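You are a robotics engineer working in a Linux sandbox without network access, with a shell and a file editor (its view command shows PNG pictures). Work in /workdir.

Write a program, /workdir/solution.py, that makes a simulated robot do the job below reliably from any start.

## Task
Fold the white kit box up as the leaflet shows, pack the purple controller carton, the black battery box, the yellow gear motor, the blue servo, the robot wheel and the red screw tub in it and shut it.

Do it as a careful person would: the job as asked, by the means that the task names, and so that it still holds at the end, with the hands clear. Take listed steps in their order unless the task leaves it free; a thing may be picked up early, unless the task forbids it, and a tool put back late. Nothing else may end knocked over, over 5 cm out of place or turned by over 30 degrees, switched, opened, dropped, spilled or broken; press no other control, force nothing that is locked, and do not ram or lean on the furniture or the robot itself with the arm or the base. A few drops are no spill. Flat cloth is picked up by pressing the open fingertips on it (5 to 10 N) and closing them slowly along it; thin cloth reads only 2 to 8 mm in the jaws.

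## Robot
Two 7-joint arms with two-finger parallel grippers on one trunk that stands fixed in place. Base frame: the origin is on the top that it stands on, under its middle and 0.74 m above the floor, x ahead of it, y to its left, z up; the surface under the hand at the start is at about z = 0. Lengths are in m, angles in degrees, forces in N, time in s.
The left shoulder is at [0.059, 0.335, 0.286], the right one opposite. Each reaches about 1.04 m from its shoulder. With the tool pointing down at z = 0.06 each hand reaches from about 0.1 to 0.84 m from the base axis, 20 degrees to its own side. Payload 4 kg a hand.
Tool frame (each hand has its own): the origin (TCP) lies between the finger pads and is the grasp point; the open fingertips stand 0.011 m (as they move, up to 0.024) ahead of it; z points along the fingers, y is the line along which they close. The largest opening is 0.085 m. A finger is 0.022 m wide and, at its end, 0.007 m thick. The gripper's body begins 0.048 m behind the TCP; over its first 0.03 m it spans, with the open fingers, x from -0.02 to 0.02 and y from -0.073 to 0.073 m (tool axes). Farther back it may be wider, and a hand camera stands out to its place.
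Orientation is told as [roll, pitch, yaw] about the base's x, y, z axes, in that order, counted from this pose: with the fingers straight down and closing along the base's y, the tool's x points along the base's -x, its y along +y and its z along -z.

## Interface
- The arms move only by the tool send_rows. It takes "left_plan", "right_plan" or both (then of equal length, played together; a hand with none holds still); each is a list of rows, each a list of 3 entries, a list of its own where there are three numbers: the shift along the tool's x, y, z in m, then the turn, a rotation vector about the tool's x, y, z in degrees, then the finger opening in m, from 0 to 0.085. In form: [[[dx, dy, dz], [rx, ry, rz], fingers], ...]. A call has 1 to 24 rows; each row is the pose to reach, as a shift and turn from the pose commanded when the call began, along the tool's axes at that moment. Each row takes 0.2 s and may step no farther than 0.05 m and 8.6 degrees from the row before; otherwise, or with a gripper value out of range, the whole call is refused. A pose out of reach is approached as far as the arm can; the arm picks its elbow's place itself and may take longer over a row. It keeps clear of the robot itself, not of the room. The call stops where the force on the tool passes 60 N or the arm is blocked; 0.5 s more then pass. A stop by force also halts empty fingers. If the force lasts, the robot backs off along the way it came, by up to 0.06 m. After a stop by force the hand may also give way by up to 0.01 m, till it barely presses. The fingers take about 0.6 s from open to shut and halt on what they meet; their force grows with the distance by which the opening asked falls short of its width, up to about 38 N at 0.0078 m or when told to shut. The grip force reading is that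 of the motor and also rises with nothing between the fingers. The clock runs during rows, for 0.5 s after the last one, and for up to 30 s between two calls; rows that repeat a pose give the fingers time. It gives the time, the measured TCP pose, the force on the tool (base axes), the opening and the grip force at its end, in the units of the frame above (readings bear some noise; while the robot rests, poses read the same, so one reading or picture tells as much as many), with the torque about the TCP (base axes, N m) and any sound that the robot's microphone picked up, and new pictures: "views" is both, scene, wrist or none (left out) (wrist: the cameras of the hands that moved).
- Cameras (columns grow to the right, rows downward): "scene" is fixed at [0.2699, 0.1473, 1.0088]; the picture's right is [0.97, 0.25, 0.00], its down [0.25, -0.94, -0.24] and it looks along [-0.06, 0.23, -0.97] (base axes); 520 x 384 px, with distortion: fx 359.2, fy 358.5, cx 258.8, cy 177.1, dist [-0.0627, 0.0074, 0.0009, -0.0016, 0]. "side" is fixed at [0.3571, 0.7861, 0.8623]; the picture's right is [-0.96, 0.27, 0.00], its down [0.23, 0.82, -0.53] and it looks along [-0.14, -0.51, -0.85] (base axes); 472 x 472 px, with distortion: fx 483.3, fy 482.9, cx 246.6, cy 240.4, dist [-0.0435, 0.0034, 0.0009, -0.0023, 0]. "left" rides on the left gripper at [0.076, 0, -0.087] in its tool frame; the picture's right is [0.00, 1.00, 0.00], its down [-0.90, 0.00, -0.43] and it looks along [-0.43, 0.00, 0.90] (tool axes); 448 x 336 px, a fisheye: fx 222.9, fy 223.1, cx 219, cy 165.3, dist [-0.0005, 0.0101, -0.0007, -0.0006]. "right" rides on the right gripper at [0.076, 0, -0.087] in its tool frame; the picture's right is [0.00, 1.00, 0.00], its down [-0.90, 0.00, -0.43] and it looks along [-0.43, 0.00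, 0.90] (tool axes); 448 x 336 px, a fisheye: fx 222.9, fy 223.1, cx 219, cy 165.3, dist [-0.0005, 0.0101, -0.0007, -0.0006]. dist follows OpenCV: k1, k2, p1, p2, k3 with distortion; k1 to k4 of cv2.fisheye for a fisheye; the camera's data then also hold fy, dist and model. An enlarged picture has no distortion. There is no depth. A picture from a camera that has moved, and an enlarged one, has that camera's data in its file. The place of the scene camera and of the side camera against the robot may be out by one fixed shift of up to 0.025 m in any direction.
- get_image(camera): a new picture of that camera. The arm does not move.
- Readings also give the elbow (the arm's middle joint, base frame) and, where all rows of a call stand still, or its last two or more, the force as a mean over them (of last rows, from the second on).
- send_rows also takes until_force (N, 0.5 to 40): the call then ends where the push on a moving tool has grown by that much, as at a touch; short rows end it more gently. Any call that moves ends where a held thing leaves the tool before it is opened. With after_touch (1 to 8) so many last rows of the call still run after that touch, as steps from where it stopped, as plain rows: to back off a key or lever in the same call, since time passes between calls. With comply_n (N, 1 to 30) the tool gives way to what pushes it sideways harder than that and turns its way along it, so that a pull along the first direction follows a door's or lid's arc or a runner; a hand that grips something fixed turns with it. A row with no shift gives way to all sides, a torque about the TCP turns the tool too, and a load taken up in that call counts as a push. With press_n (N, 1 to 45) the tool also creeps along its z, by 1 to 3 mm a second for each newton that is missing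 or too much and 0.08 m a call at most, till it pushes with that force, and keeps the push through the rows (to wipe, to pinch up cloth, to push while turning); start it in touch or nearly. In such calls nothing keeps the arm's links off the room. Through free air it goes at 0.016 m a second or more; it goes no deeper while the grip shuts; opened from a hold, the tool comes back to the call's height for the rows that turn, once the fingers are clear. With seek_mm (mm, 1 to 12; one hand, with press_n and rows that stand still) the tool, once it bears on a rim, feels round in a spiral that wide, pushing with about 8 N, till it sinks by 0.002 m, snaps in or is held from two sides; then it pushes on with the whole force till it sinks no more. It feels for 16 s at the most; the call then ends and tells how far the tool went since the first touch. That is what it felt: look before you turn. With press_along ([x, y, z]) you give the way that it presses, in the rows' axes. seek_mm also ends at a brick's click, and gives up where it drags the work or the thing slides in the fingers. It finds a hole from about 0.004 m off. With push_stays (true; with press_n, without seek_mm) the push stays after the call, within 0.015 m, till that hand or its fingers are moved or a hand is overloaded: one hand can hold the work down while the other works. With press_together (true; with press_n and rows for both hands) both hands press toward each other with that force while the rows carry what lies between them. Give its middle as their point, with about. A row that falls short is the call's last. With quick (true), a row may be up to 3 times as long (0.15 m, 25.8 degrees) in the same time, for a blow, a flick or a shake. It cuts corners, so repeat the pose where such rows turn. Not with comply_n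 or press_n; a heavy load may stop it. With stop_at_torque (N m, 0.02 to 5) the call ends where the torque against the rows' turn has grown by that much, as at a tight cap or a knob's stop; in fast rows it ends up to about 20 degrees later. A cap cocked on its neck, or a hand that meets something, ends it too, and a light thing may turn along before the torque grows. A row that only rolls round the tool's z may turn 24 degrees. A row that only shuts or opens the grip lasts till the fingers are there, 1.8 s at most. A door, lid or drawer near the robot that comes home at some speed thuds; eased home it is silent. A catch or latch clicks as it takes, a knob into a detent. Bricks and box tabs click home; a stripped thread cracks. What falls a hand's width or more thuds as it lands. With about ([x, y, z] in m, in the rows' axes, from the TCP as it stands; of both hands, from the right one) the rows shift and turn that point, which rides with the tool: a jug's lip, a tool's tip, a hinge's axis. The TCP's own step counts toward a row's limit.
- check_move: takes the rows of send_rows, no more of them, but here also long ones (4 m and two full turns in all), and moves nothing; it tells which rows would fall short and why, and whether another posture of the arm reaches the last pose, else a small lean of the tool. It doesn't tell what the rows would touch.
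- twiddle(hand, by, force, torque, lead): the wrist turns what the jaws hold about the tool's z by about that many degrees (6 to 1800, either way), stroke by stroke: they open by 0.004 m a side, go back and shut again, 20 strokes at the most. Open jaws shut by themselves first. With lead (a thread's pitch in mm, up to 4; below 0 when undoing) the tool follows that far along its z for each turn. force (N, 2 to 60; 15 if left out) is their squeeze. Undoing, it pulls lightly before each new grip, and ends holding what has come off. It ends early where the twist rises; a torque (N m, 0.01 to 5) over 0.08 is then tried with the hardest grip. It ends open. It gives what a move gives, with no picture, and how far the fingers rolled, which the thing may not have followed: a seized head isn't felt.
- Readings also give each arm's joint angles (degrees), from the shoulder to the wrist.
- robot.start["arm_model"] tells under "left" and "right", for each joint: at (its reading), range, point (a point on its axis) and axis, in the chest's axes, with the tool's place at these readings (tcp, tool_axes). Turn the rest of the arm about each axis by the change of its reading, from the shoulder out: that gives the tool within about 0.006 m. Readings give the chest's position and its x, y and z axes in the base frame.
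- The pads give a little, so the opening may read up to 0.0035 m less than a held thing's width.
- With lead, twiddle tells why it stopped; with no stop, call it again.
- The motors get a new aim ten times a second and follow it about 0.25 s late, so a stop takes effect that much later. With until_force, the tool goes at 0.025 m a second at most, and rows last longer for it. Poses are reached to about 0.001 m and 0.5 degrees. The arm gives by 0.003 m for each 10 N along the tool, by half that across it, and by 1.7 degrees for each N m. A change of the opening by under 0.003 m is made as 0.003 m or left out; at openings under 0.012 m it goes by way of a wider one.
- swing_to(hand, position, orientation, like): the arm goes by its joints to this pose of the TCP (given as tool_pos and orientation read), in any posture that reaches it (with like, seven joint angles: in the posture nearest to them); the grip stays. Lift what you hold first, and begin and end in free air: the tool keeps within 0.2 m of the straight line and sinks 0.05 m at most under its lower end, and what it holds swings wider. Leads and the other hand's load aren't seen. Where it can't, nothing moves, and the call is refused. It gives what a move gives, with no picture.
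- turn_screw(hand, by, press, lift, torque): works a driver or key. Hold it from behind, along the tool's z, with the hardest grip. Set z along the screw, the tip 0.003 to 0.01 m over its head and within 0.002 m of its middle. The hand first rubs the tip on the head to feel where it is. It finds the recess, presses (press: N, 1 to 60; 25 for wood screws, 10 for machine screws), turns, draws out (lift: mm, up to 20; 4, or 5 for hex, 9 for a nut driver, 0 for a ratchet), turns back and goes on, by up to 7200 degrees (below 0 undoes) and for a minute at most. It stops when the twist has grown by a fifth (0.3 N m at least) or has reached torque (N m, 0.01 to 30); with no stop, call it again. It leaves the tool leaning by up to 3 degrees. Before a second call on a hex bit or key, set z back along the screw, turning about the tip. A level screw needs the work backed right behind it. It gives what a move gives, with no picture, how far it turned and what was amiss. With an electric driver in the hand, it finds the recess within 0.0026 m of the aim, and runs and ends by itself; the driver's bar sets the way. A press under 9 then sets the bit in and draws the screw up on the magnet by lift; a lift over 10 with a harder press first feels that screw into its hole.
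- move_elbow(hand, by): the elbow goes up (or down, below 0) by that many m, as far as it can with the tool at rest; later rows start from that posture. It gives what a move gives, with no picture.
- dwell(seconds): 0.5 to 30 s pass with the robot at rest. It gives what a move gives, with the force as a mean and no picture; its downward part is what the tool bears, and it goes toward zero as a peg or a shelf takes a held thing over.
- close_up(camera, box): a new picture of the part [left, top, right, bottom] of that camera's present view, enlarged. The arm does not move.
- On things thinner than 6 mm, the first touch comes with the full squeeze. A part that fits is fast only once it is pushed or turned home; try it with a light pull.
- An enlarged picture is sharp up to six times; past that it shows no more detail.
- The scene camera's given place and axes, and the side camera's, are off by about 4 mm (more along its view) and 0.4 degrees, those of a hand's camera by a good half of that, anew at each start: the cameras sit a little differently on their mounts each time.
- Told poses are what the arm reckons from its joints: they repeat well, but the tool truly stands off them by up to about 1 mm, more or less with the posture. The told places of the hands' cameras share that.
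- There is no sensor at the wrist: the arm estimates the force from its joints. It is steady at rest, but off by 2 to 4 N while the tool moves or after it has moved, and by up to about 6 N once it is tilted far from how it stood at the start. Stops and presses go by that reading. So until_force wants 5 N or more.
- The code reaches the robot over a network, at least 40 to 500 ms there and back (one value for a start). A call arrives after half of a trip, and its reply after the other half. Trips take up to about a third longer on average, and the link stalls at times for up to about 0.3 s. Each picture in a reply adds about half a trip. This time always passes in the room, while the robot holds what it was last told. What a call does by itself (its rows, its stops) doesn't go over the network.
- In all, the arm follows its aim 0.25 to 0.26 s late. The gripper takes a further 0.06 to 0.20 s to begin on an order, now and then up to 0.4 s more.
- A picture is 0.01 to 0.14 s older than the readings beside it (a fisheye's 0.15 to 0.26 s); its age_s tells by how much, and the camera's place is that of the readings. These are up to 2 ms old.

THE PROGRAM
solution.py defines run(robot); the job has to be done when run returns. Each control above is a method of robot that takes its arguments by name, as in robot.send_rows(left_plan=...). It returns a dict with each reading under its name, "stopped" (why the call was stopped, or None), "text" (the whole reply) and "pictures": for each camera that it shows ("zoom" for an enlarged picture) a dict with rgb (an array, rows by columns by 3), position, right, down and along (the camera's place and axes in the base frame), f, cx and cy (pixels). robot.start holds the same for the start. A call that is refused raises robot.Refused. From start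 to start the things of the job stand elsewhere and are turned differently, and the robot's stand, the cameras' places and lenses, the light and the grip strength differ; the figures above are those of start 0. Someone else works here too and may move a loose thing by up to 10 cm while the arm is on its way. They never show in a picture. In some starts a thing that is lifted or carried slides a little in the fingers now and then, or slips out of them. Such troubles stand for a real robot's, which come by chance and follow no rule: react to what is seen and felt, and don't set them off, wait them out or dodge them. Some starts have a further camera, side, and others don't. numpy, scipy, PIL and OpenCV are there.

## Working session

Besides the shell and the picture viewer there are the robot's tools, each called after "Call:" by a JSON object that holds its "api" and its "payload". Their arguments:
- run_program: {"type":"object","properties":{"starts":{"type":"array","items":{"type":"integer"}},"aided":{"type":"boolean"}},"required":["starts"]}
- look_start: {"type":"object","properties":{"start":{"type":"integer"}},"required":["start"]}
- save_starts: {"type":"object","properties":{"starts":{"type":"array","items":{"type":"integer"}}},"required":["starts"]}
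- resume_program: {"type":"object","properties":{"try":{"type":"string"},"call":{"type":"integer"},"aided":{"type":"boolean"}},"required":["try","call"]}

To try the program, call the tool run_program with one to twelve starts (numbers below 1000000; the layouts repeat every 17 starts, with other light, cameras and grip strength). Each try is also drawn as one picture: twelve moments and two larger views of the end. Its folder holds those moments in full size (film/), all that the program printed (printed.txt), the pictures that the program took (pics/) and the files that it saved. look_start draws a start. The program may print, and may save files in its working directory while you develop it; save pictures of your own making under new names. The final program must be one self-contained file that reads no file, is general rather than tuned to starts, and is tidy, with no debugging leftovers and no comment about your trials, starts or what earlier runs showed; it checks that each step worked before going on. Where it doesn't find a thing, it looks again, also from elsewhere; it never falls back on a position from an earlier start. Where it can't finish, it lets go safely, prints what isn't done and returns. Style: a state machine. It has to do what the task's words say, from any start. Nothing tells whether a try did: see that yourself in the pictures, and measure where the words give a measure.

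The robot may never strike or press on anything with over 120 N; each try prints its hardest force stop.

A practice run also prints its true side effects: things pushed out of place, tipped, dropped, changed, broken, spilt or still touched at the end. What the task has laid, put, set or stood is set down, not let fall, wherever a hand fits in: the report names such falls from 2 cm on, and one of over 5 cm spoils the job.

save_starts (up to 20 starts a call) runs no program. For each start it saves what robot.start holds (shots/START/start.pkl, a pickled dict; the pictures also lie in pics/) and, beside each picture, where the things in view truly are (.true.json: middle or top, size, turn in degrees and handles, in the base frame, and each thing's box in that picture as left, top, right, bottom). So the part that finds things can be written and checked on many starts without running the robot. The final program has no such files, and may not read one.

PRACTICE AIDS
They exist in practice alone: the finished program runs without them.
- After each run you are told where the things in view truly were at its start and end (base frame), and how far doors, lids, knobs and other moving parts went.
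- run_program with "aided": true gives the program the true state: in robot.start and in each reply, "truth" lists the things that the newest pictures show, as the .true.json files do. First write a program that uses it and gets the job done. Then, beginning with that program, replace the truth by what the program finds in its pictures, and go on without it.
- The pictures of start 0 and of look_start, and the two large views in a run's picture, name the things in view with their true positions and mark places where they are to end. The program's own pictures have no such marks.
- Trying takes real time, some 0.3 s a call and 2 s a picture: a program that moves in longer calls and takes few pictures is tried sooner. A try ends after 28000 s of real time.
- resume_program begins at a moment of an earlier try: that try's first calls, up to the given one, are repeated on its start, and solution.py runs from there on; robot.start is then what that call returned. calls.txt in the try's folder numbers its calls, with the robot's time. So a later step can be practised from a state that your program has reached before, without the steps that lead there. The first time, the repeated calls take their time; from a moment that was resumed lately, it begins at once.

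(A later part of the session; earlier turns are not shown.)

```bash
cd /workdir && cat src/10_geometry.py src/20_planner.py
```

```text
import collections
import copy
import itertools
import re

import cv2
import numpy as np
from scipy import ndimage, optimize, sparse, spatial
from scipy.spatial.transform import Rotation

# ---------------------------------------------------------------- geometry

X, Y, Z = np.eye(3)
TOOL_DOWN = np.diag([-1.0, 1.0, -1.0])
HANDS = ("left", "right")
OTHER = {"left": "right", "right": "left"}


class Trouble(Exception):
    """A step did not work out."""


def vec(*values):
    return np.array(values, float)


def unit(v):
    return v / np.maximum(np.linalg.norm(v, axis=-1, keepdims=True), 1e-12)


def dot(a, b):
    return np.sum(a * b, -1)


def turn(axis, degrees):
    return Rotation.from_rotvec(unit(np.asarray(axis, float)) * np.radians(degrees)).as_matrix()


def wrap(degrees, period=360.0):
    return (degrees + period / 2) % period - period / 2


def polar(radius, degrees):
    return radius * np.cos(np.radians(degrees)), radius * np.sin(np.radians(degrees))


class Frame:
    """A rigid placement: origin and axes (columns) in the parent's frame."""

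    def __init__(self, origin=(0, 0, 0), axes=np.eye(3)):
        self.origin, self.axes = np.array(origin, float), np.array(axes, float)

    @classmethod
    def on_table(cls, x, y, yaw):
        return cls((x, y, 0), turn(Z, yaw))

    @property
    def yaw(self):
        return np.degrees(np.arctan2(self.axes[1, 0], self.axes[0, 0]))

    def __call__(self, points):
        return np.asarray(points, float) @ self.axes.T + self.origin

    def local(self, points):
        return (np.asarray(points, float) - self.origin) @ self.axes

    def __matmul__(self, other):
        return Frame(self(other.origin), self.axes @ other.axes)

    def moved(self, dx, dy, dyaw=0.0):
        return self @ Frame.on_table(dx, dy, dyaw)


def apart(a, b, points):
    return np.linalg.norm(a(points) - b(points), axis=-1).max()


class Block:
    """An obstacle: a box between two corners of a frame."""

    def __init__(self, frame, low, high):
        low, high = np.minimum(low, high), np.maximum(low, high)
        self.frame, self.half = Frame(frame((low + high) / 2), frame.axes), (high - low) / 2

    def distance(self, points):
        d = np.abs(self.frame.local(points)) - self.half
        out = np.maximum(d, 0)
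        return np.sqrt(np.einsum("...i,...i", out, out)) + np.minimum(d.max(-1), 0)


class Post:
    """An obstacle: an upright cylinder."""

    def __init__(self, x, y, radius, foot, top):
        self.x, self.y, self.radius, self.foot, self.top = x, y, radius, foot, top

    def distance(self, points):
        a = np.hypot(points[..., 0] - self.x, points[..., 1] - self.y) - self.radius
        b = np.maximum(points[..., 2] - self.top, self.foot - points[..., 2])
        return np.hypot(np.maximum(a, 0), np.maximum(b, 0)) + np.minimum(np.maximum(a, b), 0)


def clearance(obstacles, points, radii=0.0):
    """The least distance of spheres (last but one axis) from the obstacles."""
    least = np.full(points.shape[:-2], 1.0)
    for obstacle in obstacles:
        least = np.minimum(least, (obstacle.distance(points) - radii).min(-1, initial=1.0))
    return least


# ---------------------------------------------------------------- the blank
# Box frame: origin under the middle of the floor, x to the box's right, y towards the lid.

CARD = 0.0016
HALF_X, HALF_Y, HEIGHT = 0.101, 0.0745, 0.054


class Panel:
    """A piece of the blank: its parent, a point of its crease, the way it lies from there, its outline (mm)."""

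    def __init__(self, parent, crease, outward, outline):
        self.parent = parent
        self.outline = np.c_[np.array(outline, float) / 1000, np.full(len(outline), CARD / 2)]
        self.outward = vec(*outward, 0)
        self.crease = vec(crease[0] / 1000, crease[1] / 1000, CARD / 2)
        self.length = ((self.outline - self.crease) @ self.outward).max()
        self.hinge = Frame(self.crease * (1, 1, 0), np.c_[self.outward, np.cross(Z, self.outward), Z])

    def bend(self, degrees):
        axes = turn(np.cross(self.outward, Z), degrees)
        return Frame(self.crease - axes @ self.crease, axes)


def mirrored(half):
    return half + [(-x, y) for x, y in reversed(half)]


def blank_panels():
    panels = {
        "floor": Panel(None, (0, 0), (1, 0), mirrored([(101, -74.8), (101, 74.3)])),
        "front wall": Panel("floor", (0, -74.8), (0, -1), mirrored([(102, -74.8), (102, -127.8)])),
        "wall top": Panel("front wall", (0, -127.8), (0, -1), mirrored([(99, -127.8), (99, -132.6)])),
        "inner wall": Panel("wall top", (0, -132.6), (0, -1), mirrored(
            [(99, -132.6), (96, -184.7), (74, -184.7), (72, -186.7), (41, -186.7), (39, -184.7)])),
        "back wall": Panel("floor", (0, 74.3), (0, 1), mirrored([(101.7, 74.3), (101.7, 127.7)])),
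        "lid": Panel("back wall", (0, 127.7), (0, 1), mirrored([(97.3, 127.7), (97.3, 269.7)])),
        "tuck flap": Panel("lid", (0, 269.7), (0, 1), mirrored([(93.3, 269.7), (81.6, 315)])),
    }
    side = [(101, -72.5), (154.2, -72.5), (154.2, 72.5), (101, 72.5)]
    ear = [(103.4, 72.2), (152.6, 72.2), (152.6, 112.8), (142.8, 132.4), (103.4, 132.4)]
    wing = [(97.3, 134.3), (107.3, 136.8), (116.8, 143.2), (125, 153), (134.2, 167.3), (143.2, 184.8),
            (143.2, 248), (97.3, 266.3)]
    for name, s in (("left", -1), ("right", 1)):
        panels[name + " side"] = Panel("floor", (s * 101, 0), (s, 0), [(s * x, y) for x, y in side])
        for end, e in (("front", -1), ("back", 1)):
            panels[f"{name} {end} ear"] = Panel(name + " side", (s * 128, e * 72.2), (0, e),
                                                [(s * x, e * y) for x, y in ear])
        panels[name + " wing"] = Panel("lid", (s * 97.3, 216.5), (s, 0), [(s * x, y) for x, y in wing])
    return panels


PANELS = blank_panels()
FLOOR_CORNERS = PANELS["floor"].outline


def panel_frames(box, folds):
    """Where each panel is, for the box's frame and its creases' angles."""
    frames = {None: box}
    for name, panel in PANELS.items():
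        frames[name] = frames[panel.parent] @ panel.bend(folds.get(name, 0.0))
    return frames


def standing_blocks(box, folds, but=(), lowest=0.01):
    """The panels that are off the table, as obstacles."""
    frames = panel_frames(box, folds)
    return [Block(frames[name], panel.outline.min(0) - CARD / 2, panel.outline.max(0) + CARD / 2)
            for name, panel in PANELS.items()
            if name not in but and frames[name](panel.outline)[:, 2].max() > lowest]


def dense_outline(outline, step):
    ends = np.roll(outline, -1, 0)
    counts = np.ceil(np.linalg.norm(ends - outline, axis=1) / step).astype(int)
    return np.concatenate([np.linspace(a, b, n, endpoint=False) for a, b, n in zip(outline, ends, counts)])


RIMS = {name: dense_outline(panel.outline, 0.02) for name, panel in PANELS.items()}


def carried_by(name, creases):
    return name is not None and (name in creases or carried_by(PANELS[name].parent, creases))


def rim_points(box, folds, moved_by=("floor",)):
    frames = panel_frames(box, folds)
    return np.concatenate([frames[name](rim) for name, rim in RIMS.items() if carried_by(name, moved_by)])


# ---------------------------------------------------------------- arms and their planning

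UPPER_ARM, FOREARM, WRIST_TO_TCP = 0.4208, 0.3143, 0.3095
ARM_FOOT = {"left": (0.06, 0.33), "right": (0.06, -0.33)}
SHOULDER_Z = 0.286
JOINT_LIMITS = np.radians([175, 126, 175, 145, 175, 117, 175])
JOINT_GIVE, TOOL_GIVE = vec(1.1, 1.2, 0.75, 0.9, 0, 0, 0) / 1000, 0.00027
FINGER_HALF_WIDTH, FINGER_THICKNESS, WIDEST = 0.011, 0.007, 0.085
FAST, EASY, SLOW, CREEP = 0.04, 0.012, 0.005, 0.003
MAST = Frame((0, 0, 0.115), turn(Y, -15.6))
POLE = [Post(0, 0, 0.047, 0, 0.085), Block(MAST, vec(-0.019, -0.019, 0), vec(0.019, 0.022, 1.0)),
        Block(Frame(), vec(-0.115, -0.035, 0.07), vec(0.055, 0.03, 0.115))]
ARM_BASE = {hand: [Post(x, y, 0.049, 0, 0.2), Post(x, y, 0.068, 0.2, 0.335)] for hand, (x, y) in ARM_FOOT.items()}
STAND = POLE + ARM_BASE["left"] + ARM_BASE["right"]

# The hand and wrist as spheres in the tool's frame: x, y, z, radius.
HAND_BODY = np.array([
    (0, 0, -0.088, 0.036), (0, 0, -0.12, 0.041), (0, 0, -0.155, 0.042), (0, 0, -0.195, 0.042),
    (0, 0, -0.235, 0.043), (0, 0, -0.272, 0.046), (0, 0, -WRIST_TO_TCP, 0.056), (0.082, 0, -0.095, 0.024),
    (0.062, -0.028, -0.15, 0.023), (0.062, 0.028, -0.15, 0.023), (-0.046, 0, -0.108, 0.024)])
TIPS = 4
UPPER_STEPS, FORE_STEPS = np.linspace(0.25, 1, 6), np.linspace(0.18, 0.84, 5)
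LIMB_RADII = np.r_[np.full(5, 0.052), 0.066, np.full(5, 0.048)]
HAND_RADII = np.r_[np.repeat([0.009, 0.011, 0.014, 0.019, 0.017], 2), HAND_BODY[:, 3]]
ARM_RADII = np.r_[HAND_RADII, LIMB_RADII]


def tip_ahead(width):
    """How far the fingertips stand ahead of the TCP at this opening."""
    sine = (width / 2 - 0.0057) / 0.0575
    return 0.011 + 0.0575 * (np.sqrt(1 - sine * sine) - 0.7654)


def hand_spheres(position, axes, width):
    """Centres of the hand's spheres; the first TIPS of them are the fingertips."""
    width = np.asarray(width, float)
    half, tip, opening = width / 2, tip_ahead(width), width / WIDEST
    finger = [(half + 0.002, tip - 0.009), (half + 0.004, tip - 0.024), (half + 0.013, tip - 0.042),
              (half * 0.6 + 0.024, tip - 0.062), (0.049 + 0.007 * opening, -0.064 - 0.02 * opening)]
    local = np.stack([np.stack([0 * y, s * y, z], -1) for y, z in finger for s in (-1, 1)], -2)
    body = np.broadcast_to(HAND_BODY[:, :3], width.shape + (len(HAND_BODY), 3))
    return np.concatenate([local, body], -2) @ np.swapaxes(axes, -1, -2) + position[..., None, :]


def limb_spheres(shoulder, elbow, wrist):
    upper = shoulder + UPPER_STEPS[:, None] * (elbow - shoulder)[..., None, :]
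    fore = elbow[..., None, :] + FORE_STEPS[:, None] * (wrist - elbow)[..., None, :]
    return np.concatenate([upper, fore], -2)


def gap_between(spheres, others, other_radii):
    """The least distance of each arm posture (spheres) from a cloud of other spheres."""
    a, b = spheres.reshape(-1, 3).astype(np.float32), others.reshape(-1, 3).astype(np.float32)
    squares = (a * a).sum(1)[:, None] + (b * b).sum(1) - 2 * a @ b.T
    reach = np.resize(other_radii, len(b)).astype(np.float32)
    nearest = (np.sqrt(np.maximum(squares, 0)) - reach).min(1)
    return (nearest.reshape(spheres.shape[:-1]) - ARM_RADII).min(-1)


def signed_angle(a, b, axis):
    return np.arctan2(dot(np.cross(a, b), axis), dot(a, b))


class Arm:
    """Kinematics of one arm."""

    def __init__(self, hand, start):
        model, chest = start["arm_model"][hand], np.array(start["chest position"])
        self.hand, self.shoulder = hand, vec(*ARM_FOOT[hand], SHOULDER_Z)
        self.zero, self.points = np.radians(model["at"]), np.array(model["point"]) + chest
        self.pivots, self.tcp = unit(np.array(model["axis"])), np.array(model["tcp"]) + chest
        self.tool = Rotation.from_matrix(np.array(model["tool_axes"]).T).as_matrix()
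        twist = -np.sign(self.pivots[0, 2])
        self.signs = vec(twist, 1, twist, 1, twist, 1, twist)

    def forward(self, joints):
        """TCP, tool axes and each joint's point and axis for rows of joint angles."""
        count = len(joints)
        axes, shift, points, pivots = np.tile(np.eye(3), (count, 1, 1)), np.zeros((count, 3)), [], []
        for point, pivot, angles in zip(self.points, self.pivots, (joints - self.zero).T):
            points.append(axes @ point + shift)
            pivots.append(axes @ pivot)
            axes = axes @ Rotation.from_rotvec(angles[:, None] * pivot).as_matrix()
            shift = points[-1] - axes @ point
        return axes @ self.tcp + shift, axes @ self.tool, np.stack(points, 1), np.stack(pivots, 1)

    def give(self, joints):
        """How far the tool yields for each newton (3 by 3) in this posture."""
        tcp, _, points, pivots = (a[0] for a in self.forward(joints[None]))
        levers = np.cross(pivots, tcp - points).T
        return (levers * JOINT_GIVE) @ levers.T + TOOL_GIVE * np.eye(3)

    def spheres(self, joints, width):
        position, axes, points, _ = self.forward(joints)
        return np.concatenate([hand_spheres(position, axes, np.full(len(joints), width)),
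                               limb_spheres(self.shoulder, points[:, 3], points[:, 5])], -2)

    def posture(self, wrist, axes, swivel):
        """Near joint angles and the elbow's place, for an elbow turned so far from its highest place."""
        span = np.linalg.norm(wrist - self.shoulder, axis=-1, keepdims=True)
        line, reach = unit(wrist - self.shoulder), np.clip(span, 0.15, UPPER_ARM + FOREARM - 1e-3)
        side = unit(np.cross(Z, line))
        out = np.cos(swivel)[..., None] * np.cross(line, side) + np.sin(swivel)[..., None] * side
        along = (UPPER_ARM ** 2 - FOREARM ** 2 + reach ** 2) / (2 * reach)
        elbow = self.shoulder + along * line + np.sqrt(np.maximum(UPPER_ARM ** 2 - along ** 2, 0)) * out
        upper, fore, tool = unit(elbow - self.shoulder), unit(wrist - elbow), axes[..., 2]
        pivot4 = unit(np.cross(upper, fore))
        pivot2, pivot6 = unit(np.cross(Z, upper)), unit(np.cross(fore, tool))
        pivot2 = pivot2 * np.where(dot(pivot2, pivot4) < -0.3, -1, 1)[..., None]
        pivot6 = pivot6 * np.where(dot(pivot6, pivot4) < -0.3, -1, 1)[..., None]
        return self.signs * np.stack([
            np.arctan2(pivot2[..., 0], pivot2[..., 1]), signed_angle(Z, upper, pivot2),
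            signed_angle(pivot2, pivot4, upper), signed_angle(upper, fore, pivot4),
            signed_angle(pivot4, pivot6, fore), signed_angle(fore, tool, pivot6),
            signed_angle(pivot6, -axes[..., 1], tool)], -1), elbow

    def inverse(self, position, axes, swivel):
        """For ways of poses: near joint angles, the limbs' spheres and the room left in the joints (as a length).

        The elbow drifts from its first swivel as it does in rows, where the joints move as little as they can."""
        wrist = position - axes[..., 2] * WRIST_TO_TCP
        joints, elbow = self.posture(wrist, axes, swivel)
        if joints.shape[1] > 1:
            swing = wrap(self.posture(wrist, axes, swivel + 0.05)[0] - joints, 2 * np.pi) / 0.05
            swing, steps = (swing[:, 1:] + swing[:, :-1]) / 2, wrap(np.diff(joints, axis=1), 2 * np.pi)
            drift = np.cumsum(-dot(swing, steps) / dot(swing, swing), 1)
            joints, elbow = self.posture(wrist, axes, swivel + np.pad(drift, ((0, 0), (1, 0))))
        room = ((JOINT_LIMITS - np.abs(joints)) * (0.1, 0.1, 0.1, 0.2, 0.1, 0.15, 0.09)).min(-1)
        room = np.minimum(room, UPPER_ARM + FOREARM - 0.008 - np.linalg.norm(wrist - self.shoulder, axis=-1))
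        room = np.minimum(room, 0.1 * (joints[..., 5] * np.sign(joints[..., :1, 5]) - 0.2))
        return joints, limb_spheres(self.shoulder, elbow, wrist), room

    def refine(self, joints, position, axes):
        """The joint angles next to these that reach the pose exactly."""
< truncated lines 334-336 >
...on - tcp, 0.3 * Rotation.from_matrix(axes @ tool.T).as_rotvec()]
            jacobian = np.r_[np.cross(pivots, tcp - points).T, 0.3 * pivots.T]
            joints = joints + jacobian.T @ np.linalg.solve(jacobian @ jacobian.T + 2e-4 * np.eye(6), error)
        return joints


def in_parts(**parts):
    """The rows of named parts in one list, and each part's slice of it."""
    ends = dict(zip(parts, itertools.accumulate(map(len, parts.values()))))
    return sum(parts.values(), []), {name: slice(ends[name] - len(rows), ends[name]) for name, rows in parts.items()}


class Stroke:
    """A way for the fingertips: rows of x, y, z, opening, pace (m a row) and, where it bears down, the force;
    the tool's axes for all rows or for each; in the note, among other things, the slices of its named parts."""

    def __init__(self, rows, axes, price=0.0, **note):
        self.rows = np.array([(*row, 0.0)[:6] for row in rows], float)
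        self.axes, self.price, self.note = np.broadcast_to(axes, (len(rows), 3, 3)), price, note

    def placed(self, frame):
        return Stroke(np.c_[frame(self.rows[:, :3]), self.rows[:, 3:]], frame.axes @ self.axes, self.price, **self.note)

    @property
    def positions(self):
        return self.rows[:, :3] - tip_ahead(self.rows[:, 3:4]) * self.axes[:, :, 2]

    def poses(self, *parts):
        poses = [Pose(p, axes, *row[3:]) for p, axes, row in zip(self.positions, self.axes, self.rows)]
        return [pose for part in parts for pose in poses[self.note[part]]] if parts else poses

    def key_rows(self, apart=0.03):
        """The rows that stand for the whole way."""
        marks, keys = np.c_[self.rows[:, :4], 0.1 * self.axes[:, :, 2]], {0, len(self.rows) - 1}
        while True:
            distance = np.linalg.norm(marks[:, None] - marks[sorted(keys)], axis=-1).min(1)
            if distance.max() < apart:
                return sorted(keys)
            keys.add(int(distance.argmax()))


Pose = collections.namedtuple("Pose", "position axes width pace load", defaults=[FAST, 0.0])


class Options:
    """Strokes of one kind in the frame of the work, stacked for trying them all at once."""

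    def __init__(self, strokes):
        keys = strokes[0].key_rows()
        self.strokes = np.array(strokes, object)
        self.positions = np.array([stroke.positions[keys] for stroke in strokes])
        self.axes = np.array([stroke.axes[keys] for stroke in strokes])
        self.prices = np.array([stroke.price for stroke in strokes])
        self.spheres = hand_spheres(self.positions, self.axes, [stroke.rows[keys, 3] for stroke in strokes])
        self.room = (self.spheres[..., TIPS + 2:, 2] - HAND_RADII[TIPS + 2:]).min((1, 2)) + 0.012

    def avoiding(self, obstacles, keys=slice(None), allowance=0.016, weight=1):
        """Take obstacles into account that keep their place in the frame of the work."""
        gap = clearance(obstacles, self.spheres[:, keys], HAND_RADII)
        self.room = np.minimum(self.room, weight * gap.min(1) + allowance)
        return self

    def over(self, table, frame):
        """The options whose fingertips come down well within the table."""
        backed = copy.copy(self)
        backed.room = np.minimum(self.room, -table.distance(frame(self.spheres[:, 1:, 0]) * (1, 1, 0)).max(1) - 0.006)
        return backed

    def thinned(self, count):
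        """A few of the options that differ most from each other."""
        good = np.flatnonzero(self.room > LEAST_ROOM)
        marks = self.spheres[good, -1][:, [0, 16, 17]].reshape(len(good), 9)
        chosen, distance = [], 1.0 - self.prices[good]
        while len(chosen) < min(count, len(good)):
            chosen.append(np.argmax(distance - 4 * self.prices[good]))
            distance = np.minimum(distance, np.linalg.norm(marks - marks[chosen[-1]], axis=1))
        few, index = copy.copy(self), good[chosen]
        for name in ("strokes", "positions", "axes", "prices", "spheres", "room"):
            setattr(few, name, getattr(self, name)[index])
        return few

    def carried(self, frames):
        """The options in the base frame, with their last pose taken along through frames and lifted off there."""
        moving = copy.copy(self)
        parts = [(frames[0], slice(None))] + [(frame, slice(-1, None)) for frame in frames[1:]] + [(frames[-1], slice(1))]
        moving.positions = np.concatenate([frame(self.positions[:, part]) for frame, part in parts], 1)
        moving.axes = np.concatenate([frame.axes @ self.axes[:, part] for frame, part in parts], 1)
        moving.spheres = np.concatenate([frame(self.spheres[:, part]) for frame, part in parts], 1)
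        return moving


ENOUGH_ROOM, SWING_ROOM, LEAST_ROOM, HIGHEST_HAND = 0.03, 0.022, 0.008, 0.82
SWIVELS = np.radians([0, -18, 18, -38, 38])

# A stroke (in the frame of the work) as one arm can follow it.
Choice = collections.namedtuple("Choice", "hand stroke joints spheres room price")


def merit(room, price):
    return np.minimum(room, ENOUGH_ROOM) - price


class Survey:
    """The choices that one arm has, the best first."""

    def __init__(self, hand, *columns):
        self.hand, self.columns = hand, columns
        self.strokes, self.joints, self.spheres, self.room, self.price = columns

    def __len__(self):
        return len(self.room)

    def __getitem__(self, i):
        return Choice(self.hand, *(column[i] for column in self.columns))

    def only(self, index):
        return Survey(self.hand, *(column[index] for column in self.columns))

    def spread(self, most, apart):
        """The first choices that differ clearly in fingertip, wrist, camera or elbow."""
        marks = self.spheres[:, -1, [0, 16, 17, len(HAND_RADII) + 5]] * np.array([1, 1, 0.6, 0.5])[:, None]
        marks = np.concatenate([marks, self.spheres[:, 1, [0, 16]]], 1)
        free, chosen = np.ones(len(marks), bool), []
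        while free.any() and len(chosen) < most:
            chosen.append(np.argmax(free))
            free &= np.linalg.norm(marks - marks[chosen[-1]], axis=-1).max(-1) > apart
        return self.only(chosen)

    def partner(self, other):
        """The choice that goes best with one of the other arm, and the merit of the two."""
        gap = gap_between(self.spheres, other.spheres, ARM_RADII).min(1) - 0.008
        merits = merit(np.minimum(np.minimum(self.room, other.room), gap), self.price + other.price)
        return merits.max(), self[merits.argmax()]


class Planner:
    """Chooses hands, leans and elbows that keep clear of the room and of each other."""

    def __init__(self, start):
        self.arms = {hand: Arm(hand, start) for hand in HANDS}
        self.things, self.shunned = {}, {hand: [] for hand in HANDS}
        self.random = np.random.default_rng(0)

    def without(self, *names):
        """The same planner, blind to things that are to be touched."""
        other = copy.copy(self)
        other.things = {name: thing for name, thing in self.things.items() if name not in names}
        return other

    @property
    def room(self):
        return list(self.things.values())

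    def survey(self, hand, options, frame, joints_now=None):
        """All that one arm can do of the options."""
        index = np.flatnonzero(options.room > LEAST_ROOM)
        hands = frame(options.spheres[index])
        room = np.minimum(options.room[index], clearance(self.room + STAND, hands, HAND_RADII).min(1, initial=1))
        keep = room > LEAST_ROOM
        count = len(SWIVELS)
        index, hands, room = (np.repeat(a[keep], count, 0) for a in (index, hands, room))
        swivel = np.tile(SWIVELS, len(index) // count)
        joints, limbs, slack = self.arms[hand].inverse(
            frame(options.positions[index]), frame.axes @ options.axes[index], swivel[:, None])
        jumps = np.abs(np.diff(joints, axis=1)).max((1, 2), initial=0)
        room = np.minimum(room, np.minimum(slack.min(1, initial=1), 0.1 * (1.1 - jumps)))
        keep = room > LEAST_ROOM
        index, hands, room, swivel, joints, limbs = (a[keep] for a in (index, hands, room, swivel, joints, limbs))
        room = np.minimum(room, clearance(self.room + POLE + ARM_BASE[OTHER[hand]], limbs, LIMB_RADII).min(1, initial=1))
        price = options.prices[index] + 0.004 * np.abs(swivel)
        if joints_now is not None:
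            price = price + 0.002 * np.abs(joints[:, 0] - joints_now[hand]).max(-1, initial=0)
            for posture in self.shunned[hand]:
                price = price + 0.01 * np.exp(-np.sum((joints[:, 0] - posture) ** 2, -1) / 0.6)
        order = np.argsort(-merit(room, price))
        survey = Survey(hand, options.strokes[index], joints, np.concatenate([hands, limbs], -2), room, price)
        return survey.only(order[room[order] > LEAST_ROOM])

    def alone(self, options, frame, joints_now=None, hands=HANDS):
        """The best way for a single hand, or None."""
        surveys = [self.survey(hand, options, frame, joints_now) for hand in hands]
        return max((survey[0] for survey in surveys if survey), key=lambda c: merit(c.room, c.price), default=None)

    def together(self, work, hold, frame, joints_now=None, tries=8):
        """The best working and holding hand for a step: (merit, worker, holder), or None."""
        best = None
        for hand in HANDS:
            workers = self.survey(hand, work, frame, joints_now)
            if not workers:
                continue
            holders = self.survey(OTHER[hand], hold, frame, joints_now)
            if not holders:
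                continue
            workers, holders = (survey.spread(25 * tries, 0.02) for survey in (workers, holders))
            for worker in workers.spread(tries, 0.07):
                if best and merit(worker.room, worker.price) < best[0]:
                    break
                holder = holders.partner(worker)[1]
                value, worker = workers.partner(holder)
                if value + worker.price + holder.price > LEAST_ROOM and (not best or value > best[0]):
                    best = (value, worker, holder)
        return best

    def gaps(self, hand, joints, width, obstacles, other):
        """How much room an arm has in each of some postures."""
        spheres = self.arms[hand].spheres(joints, width)
        gripper, upper_arm = spheres[:, :len(HAND_RADII)], spheres[:, len(HAND_RADII):len(HAND_RADII) + 4]
        own = np.linalg.norm(gripper[:, :, None] - upper_arm[:, None], axis=-1) - HAND_RADII[:, None] - LIMB_RADII[0]
        return np.minimum.reduce([
            clearance(self.room + POLE + ARM_BASE[OTHER[hand]] + obstacles, spheres, ARM_RADII),
            gap_between(spheres, other, ARM_RADII) - 0.008, clearance(ARM_BASE[hand], gripper, HAND_RADII), own.min((1, 2)),
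            (spheres[..., 2] - ARM_RADII).min(-1) - 0.02, HIGHEST_HAND - gripper[..., 2].max(-1)])

    def rests(self, hand, joints_now, obstacles, keep_off):
        """Raised postures that are out of the way: the handiest, then those that are farther off."""
        now = joints_now[hand]
        joints = np.radians([(j1, j2, 0, j4, 0, min(180 - j2 - j4, 100), 0) for j1 in range(-160, 161, 16)
                             for j2, j4 in ((-35, 120), (-15, 100), (5, 85), (20, 70))]) + now * np.eye(7)[6]
        gap = self.gaps(hand, joints, WIDEST, obstacles, keep_off)
        apart = gap_between(self.arms[hand].spheres(joints, WIDEST), keep_off, ARM_RADII)
        costs = np.abs(joints - now).max(1) - 6 * np.minimum(gap, 0.08) + 99 * (gap < 0.035)
        picks = dict.fromkeys(np.argmin(costs - 10 * np.minimum(apart, wanted)) for wanted in (0.1, 0.2, 0.35))
        return [joints[i] for i in picks if gap[i] >= 0.035]


class Router:
    """Finds an arm's way between two postures, while the other arm stands still."""

    def __init__(self, planner, hand, start, goal, *scene):
        self.arm, self.random, self.ends = planner.arms[hand], planner.random, np.array([start, goal])
        self.gaps = lambda joints: planner.gaps(hand, joints, *scene)
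        self.end_gaps = self.gaps(self.ends)

    def towards(self, a, b):
        """The last free posture on the straight way from a to b."""
        way = np.linspace(a, b, int(np.abs(b - a).sum() / 0.06) + 3)
        off_ends = np.abs(way[:, None] - self.ends).max(-1)
        blocked = self.gaps(way) < np.minimum((self.end_gaps - 0.003 + 0.04 * off_ends).min(1), SWING_ROOM)
        return way[max(blocked.argmax() - 2, 0)] if blocked.any() else b

    def grow(self, rounds):
        """Grow a tree of postures from each end till the two meet; each posture is kept with its way from the root."""
        trees = [[[end]] for end in self.ends]
        for count in range(rounds):
            aim = self.ends[count // 2 % 2] + self.random.uniform(0, 1) * (self.ends.mean(0) - self.ends[count // 2 % 2])
            aim = aim + self.random.normal(0, 0.4 + min(count / 150, 0.8), 7) - 0.15 * vec(0, 1, 0, 1, 0, 0, 0)
            aim, ways = np.clip(aim, 0.12 - JOINT_LIMITS, JOINT_LIMITS - 0.12), []
            aim[3] = max(aim[3], 0.3)
            for tree in trees[::(-1) ** count]:
                way = tree[np.argmin(np.linalg.norm([way[-1] for way in tree] - aim, axis=1))]
                reached = self.towards(way[-1], aim)
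                ways.append(way + [reached])
                if np.abs(reached - way[-1]).max() > 0.08:
                    tree.append(ways[-1])
                met, aim = reached is aim, reached
            if met:
                return (ways[0] + ways[1][-2::-1])[::(-1) ** count]
        return None

    def shortened(self, way):
        for _ in range(40):
            marks = np.r_[0, np.cumsum(np.linalg.norm(np.diff(way, axis=0), axis=1) + 1e-9)]
            cuts = np.sort(np.clip(self.random.uniform(-0.3, 1.3, 2), 0, 1)) * marks[-1]
            a, b = np.array([np.interp(cuts, marks, angles) for angles in np.transpose(way)]).T
            kept = [p for p, mark in zip(way, marks) if mark < cuts[0]] + [a, b] + [p for p, mark in zip(way, marks) if mark > cuts[1]]
            if len(kept) <= len(way) and self.towards(a, b) is b:
                way = kept
        return way

    def legs(self, a, b):
        """A straight way in parts over which the tool neither strays nor sinks much."""
        tips = self.arm.forward(np.linspace(a, b, 9))[0]
        stray = np.linalg.norm(tips - np.linspace(tips[0], tips[-1], 9), axis=1).max()
        if stray < 0.15 and min(tips[0, 2], tips[-1, 2]) - tips[:, 2].min() < 0.03:
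            return [b]
        return self.legs(a, (a + b) / 2) + self.legs((a + b) / 2, b)

    def route(self, rounds):
        """Postures to swing through, or None."""
        way = list(self.ends)
        if self.end_gaps[1] < 0:
            return None
        if self.towards(*way) is not way[1]:
            way = self.grow(rounds)
            way = way and self.shortened(way)
        return way and [posture for a, b in zip(way, way[1:]) for posture in self.legs(a, b)]
```

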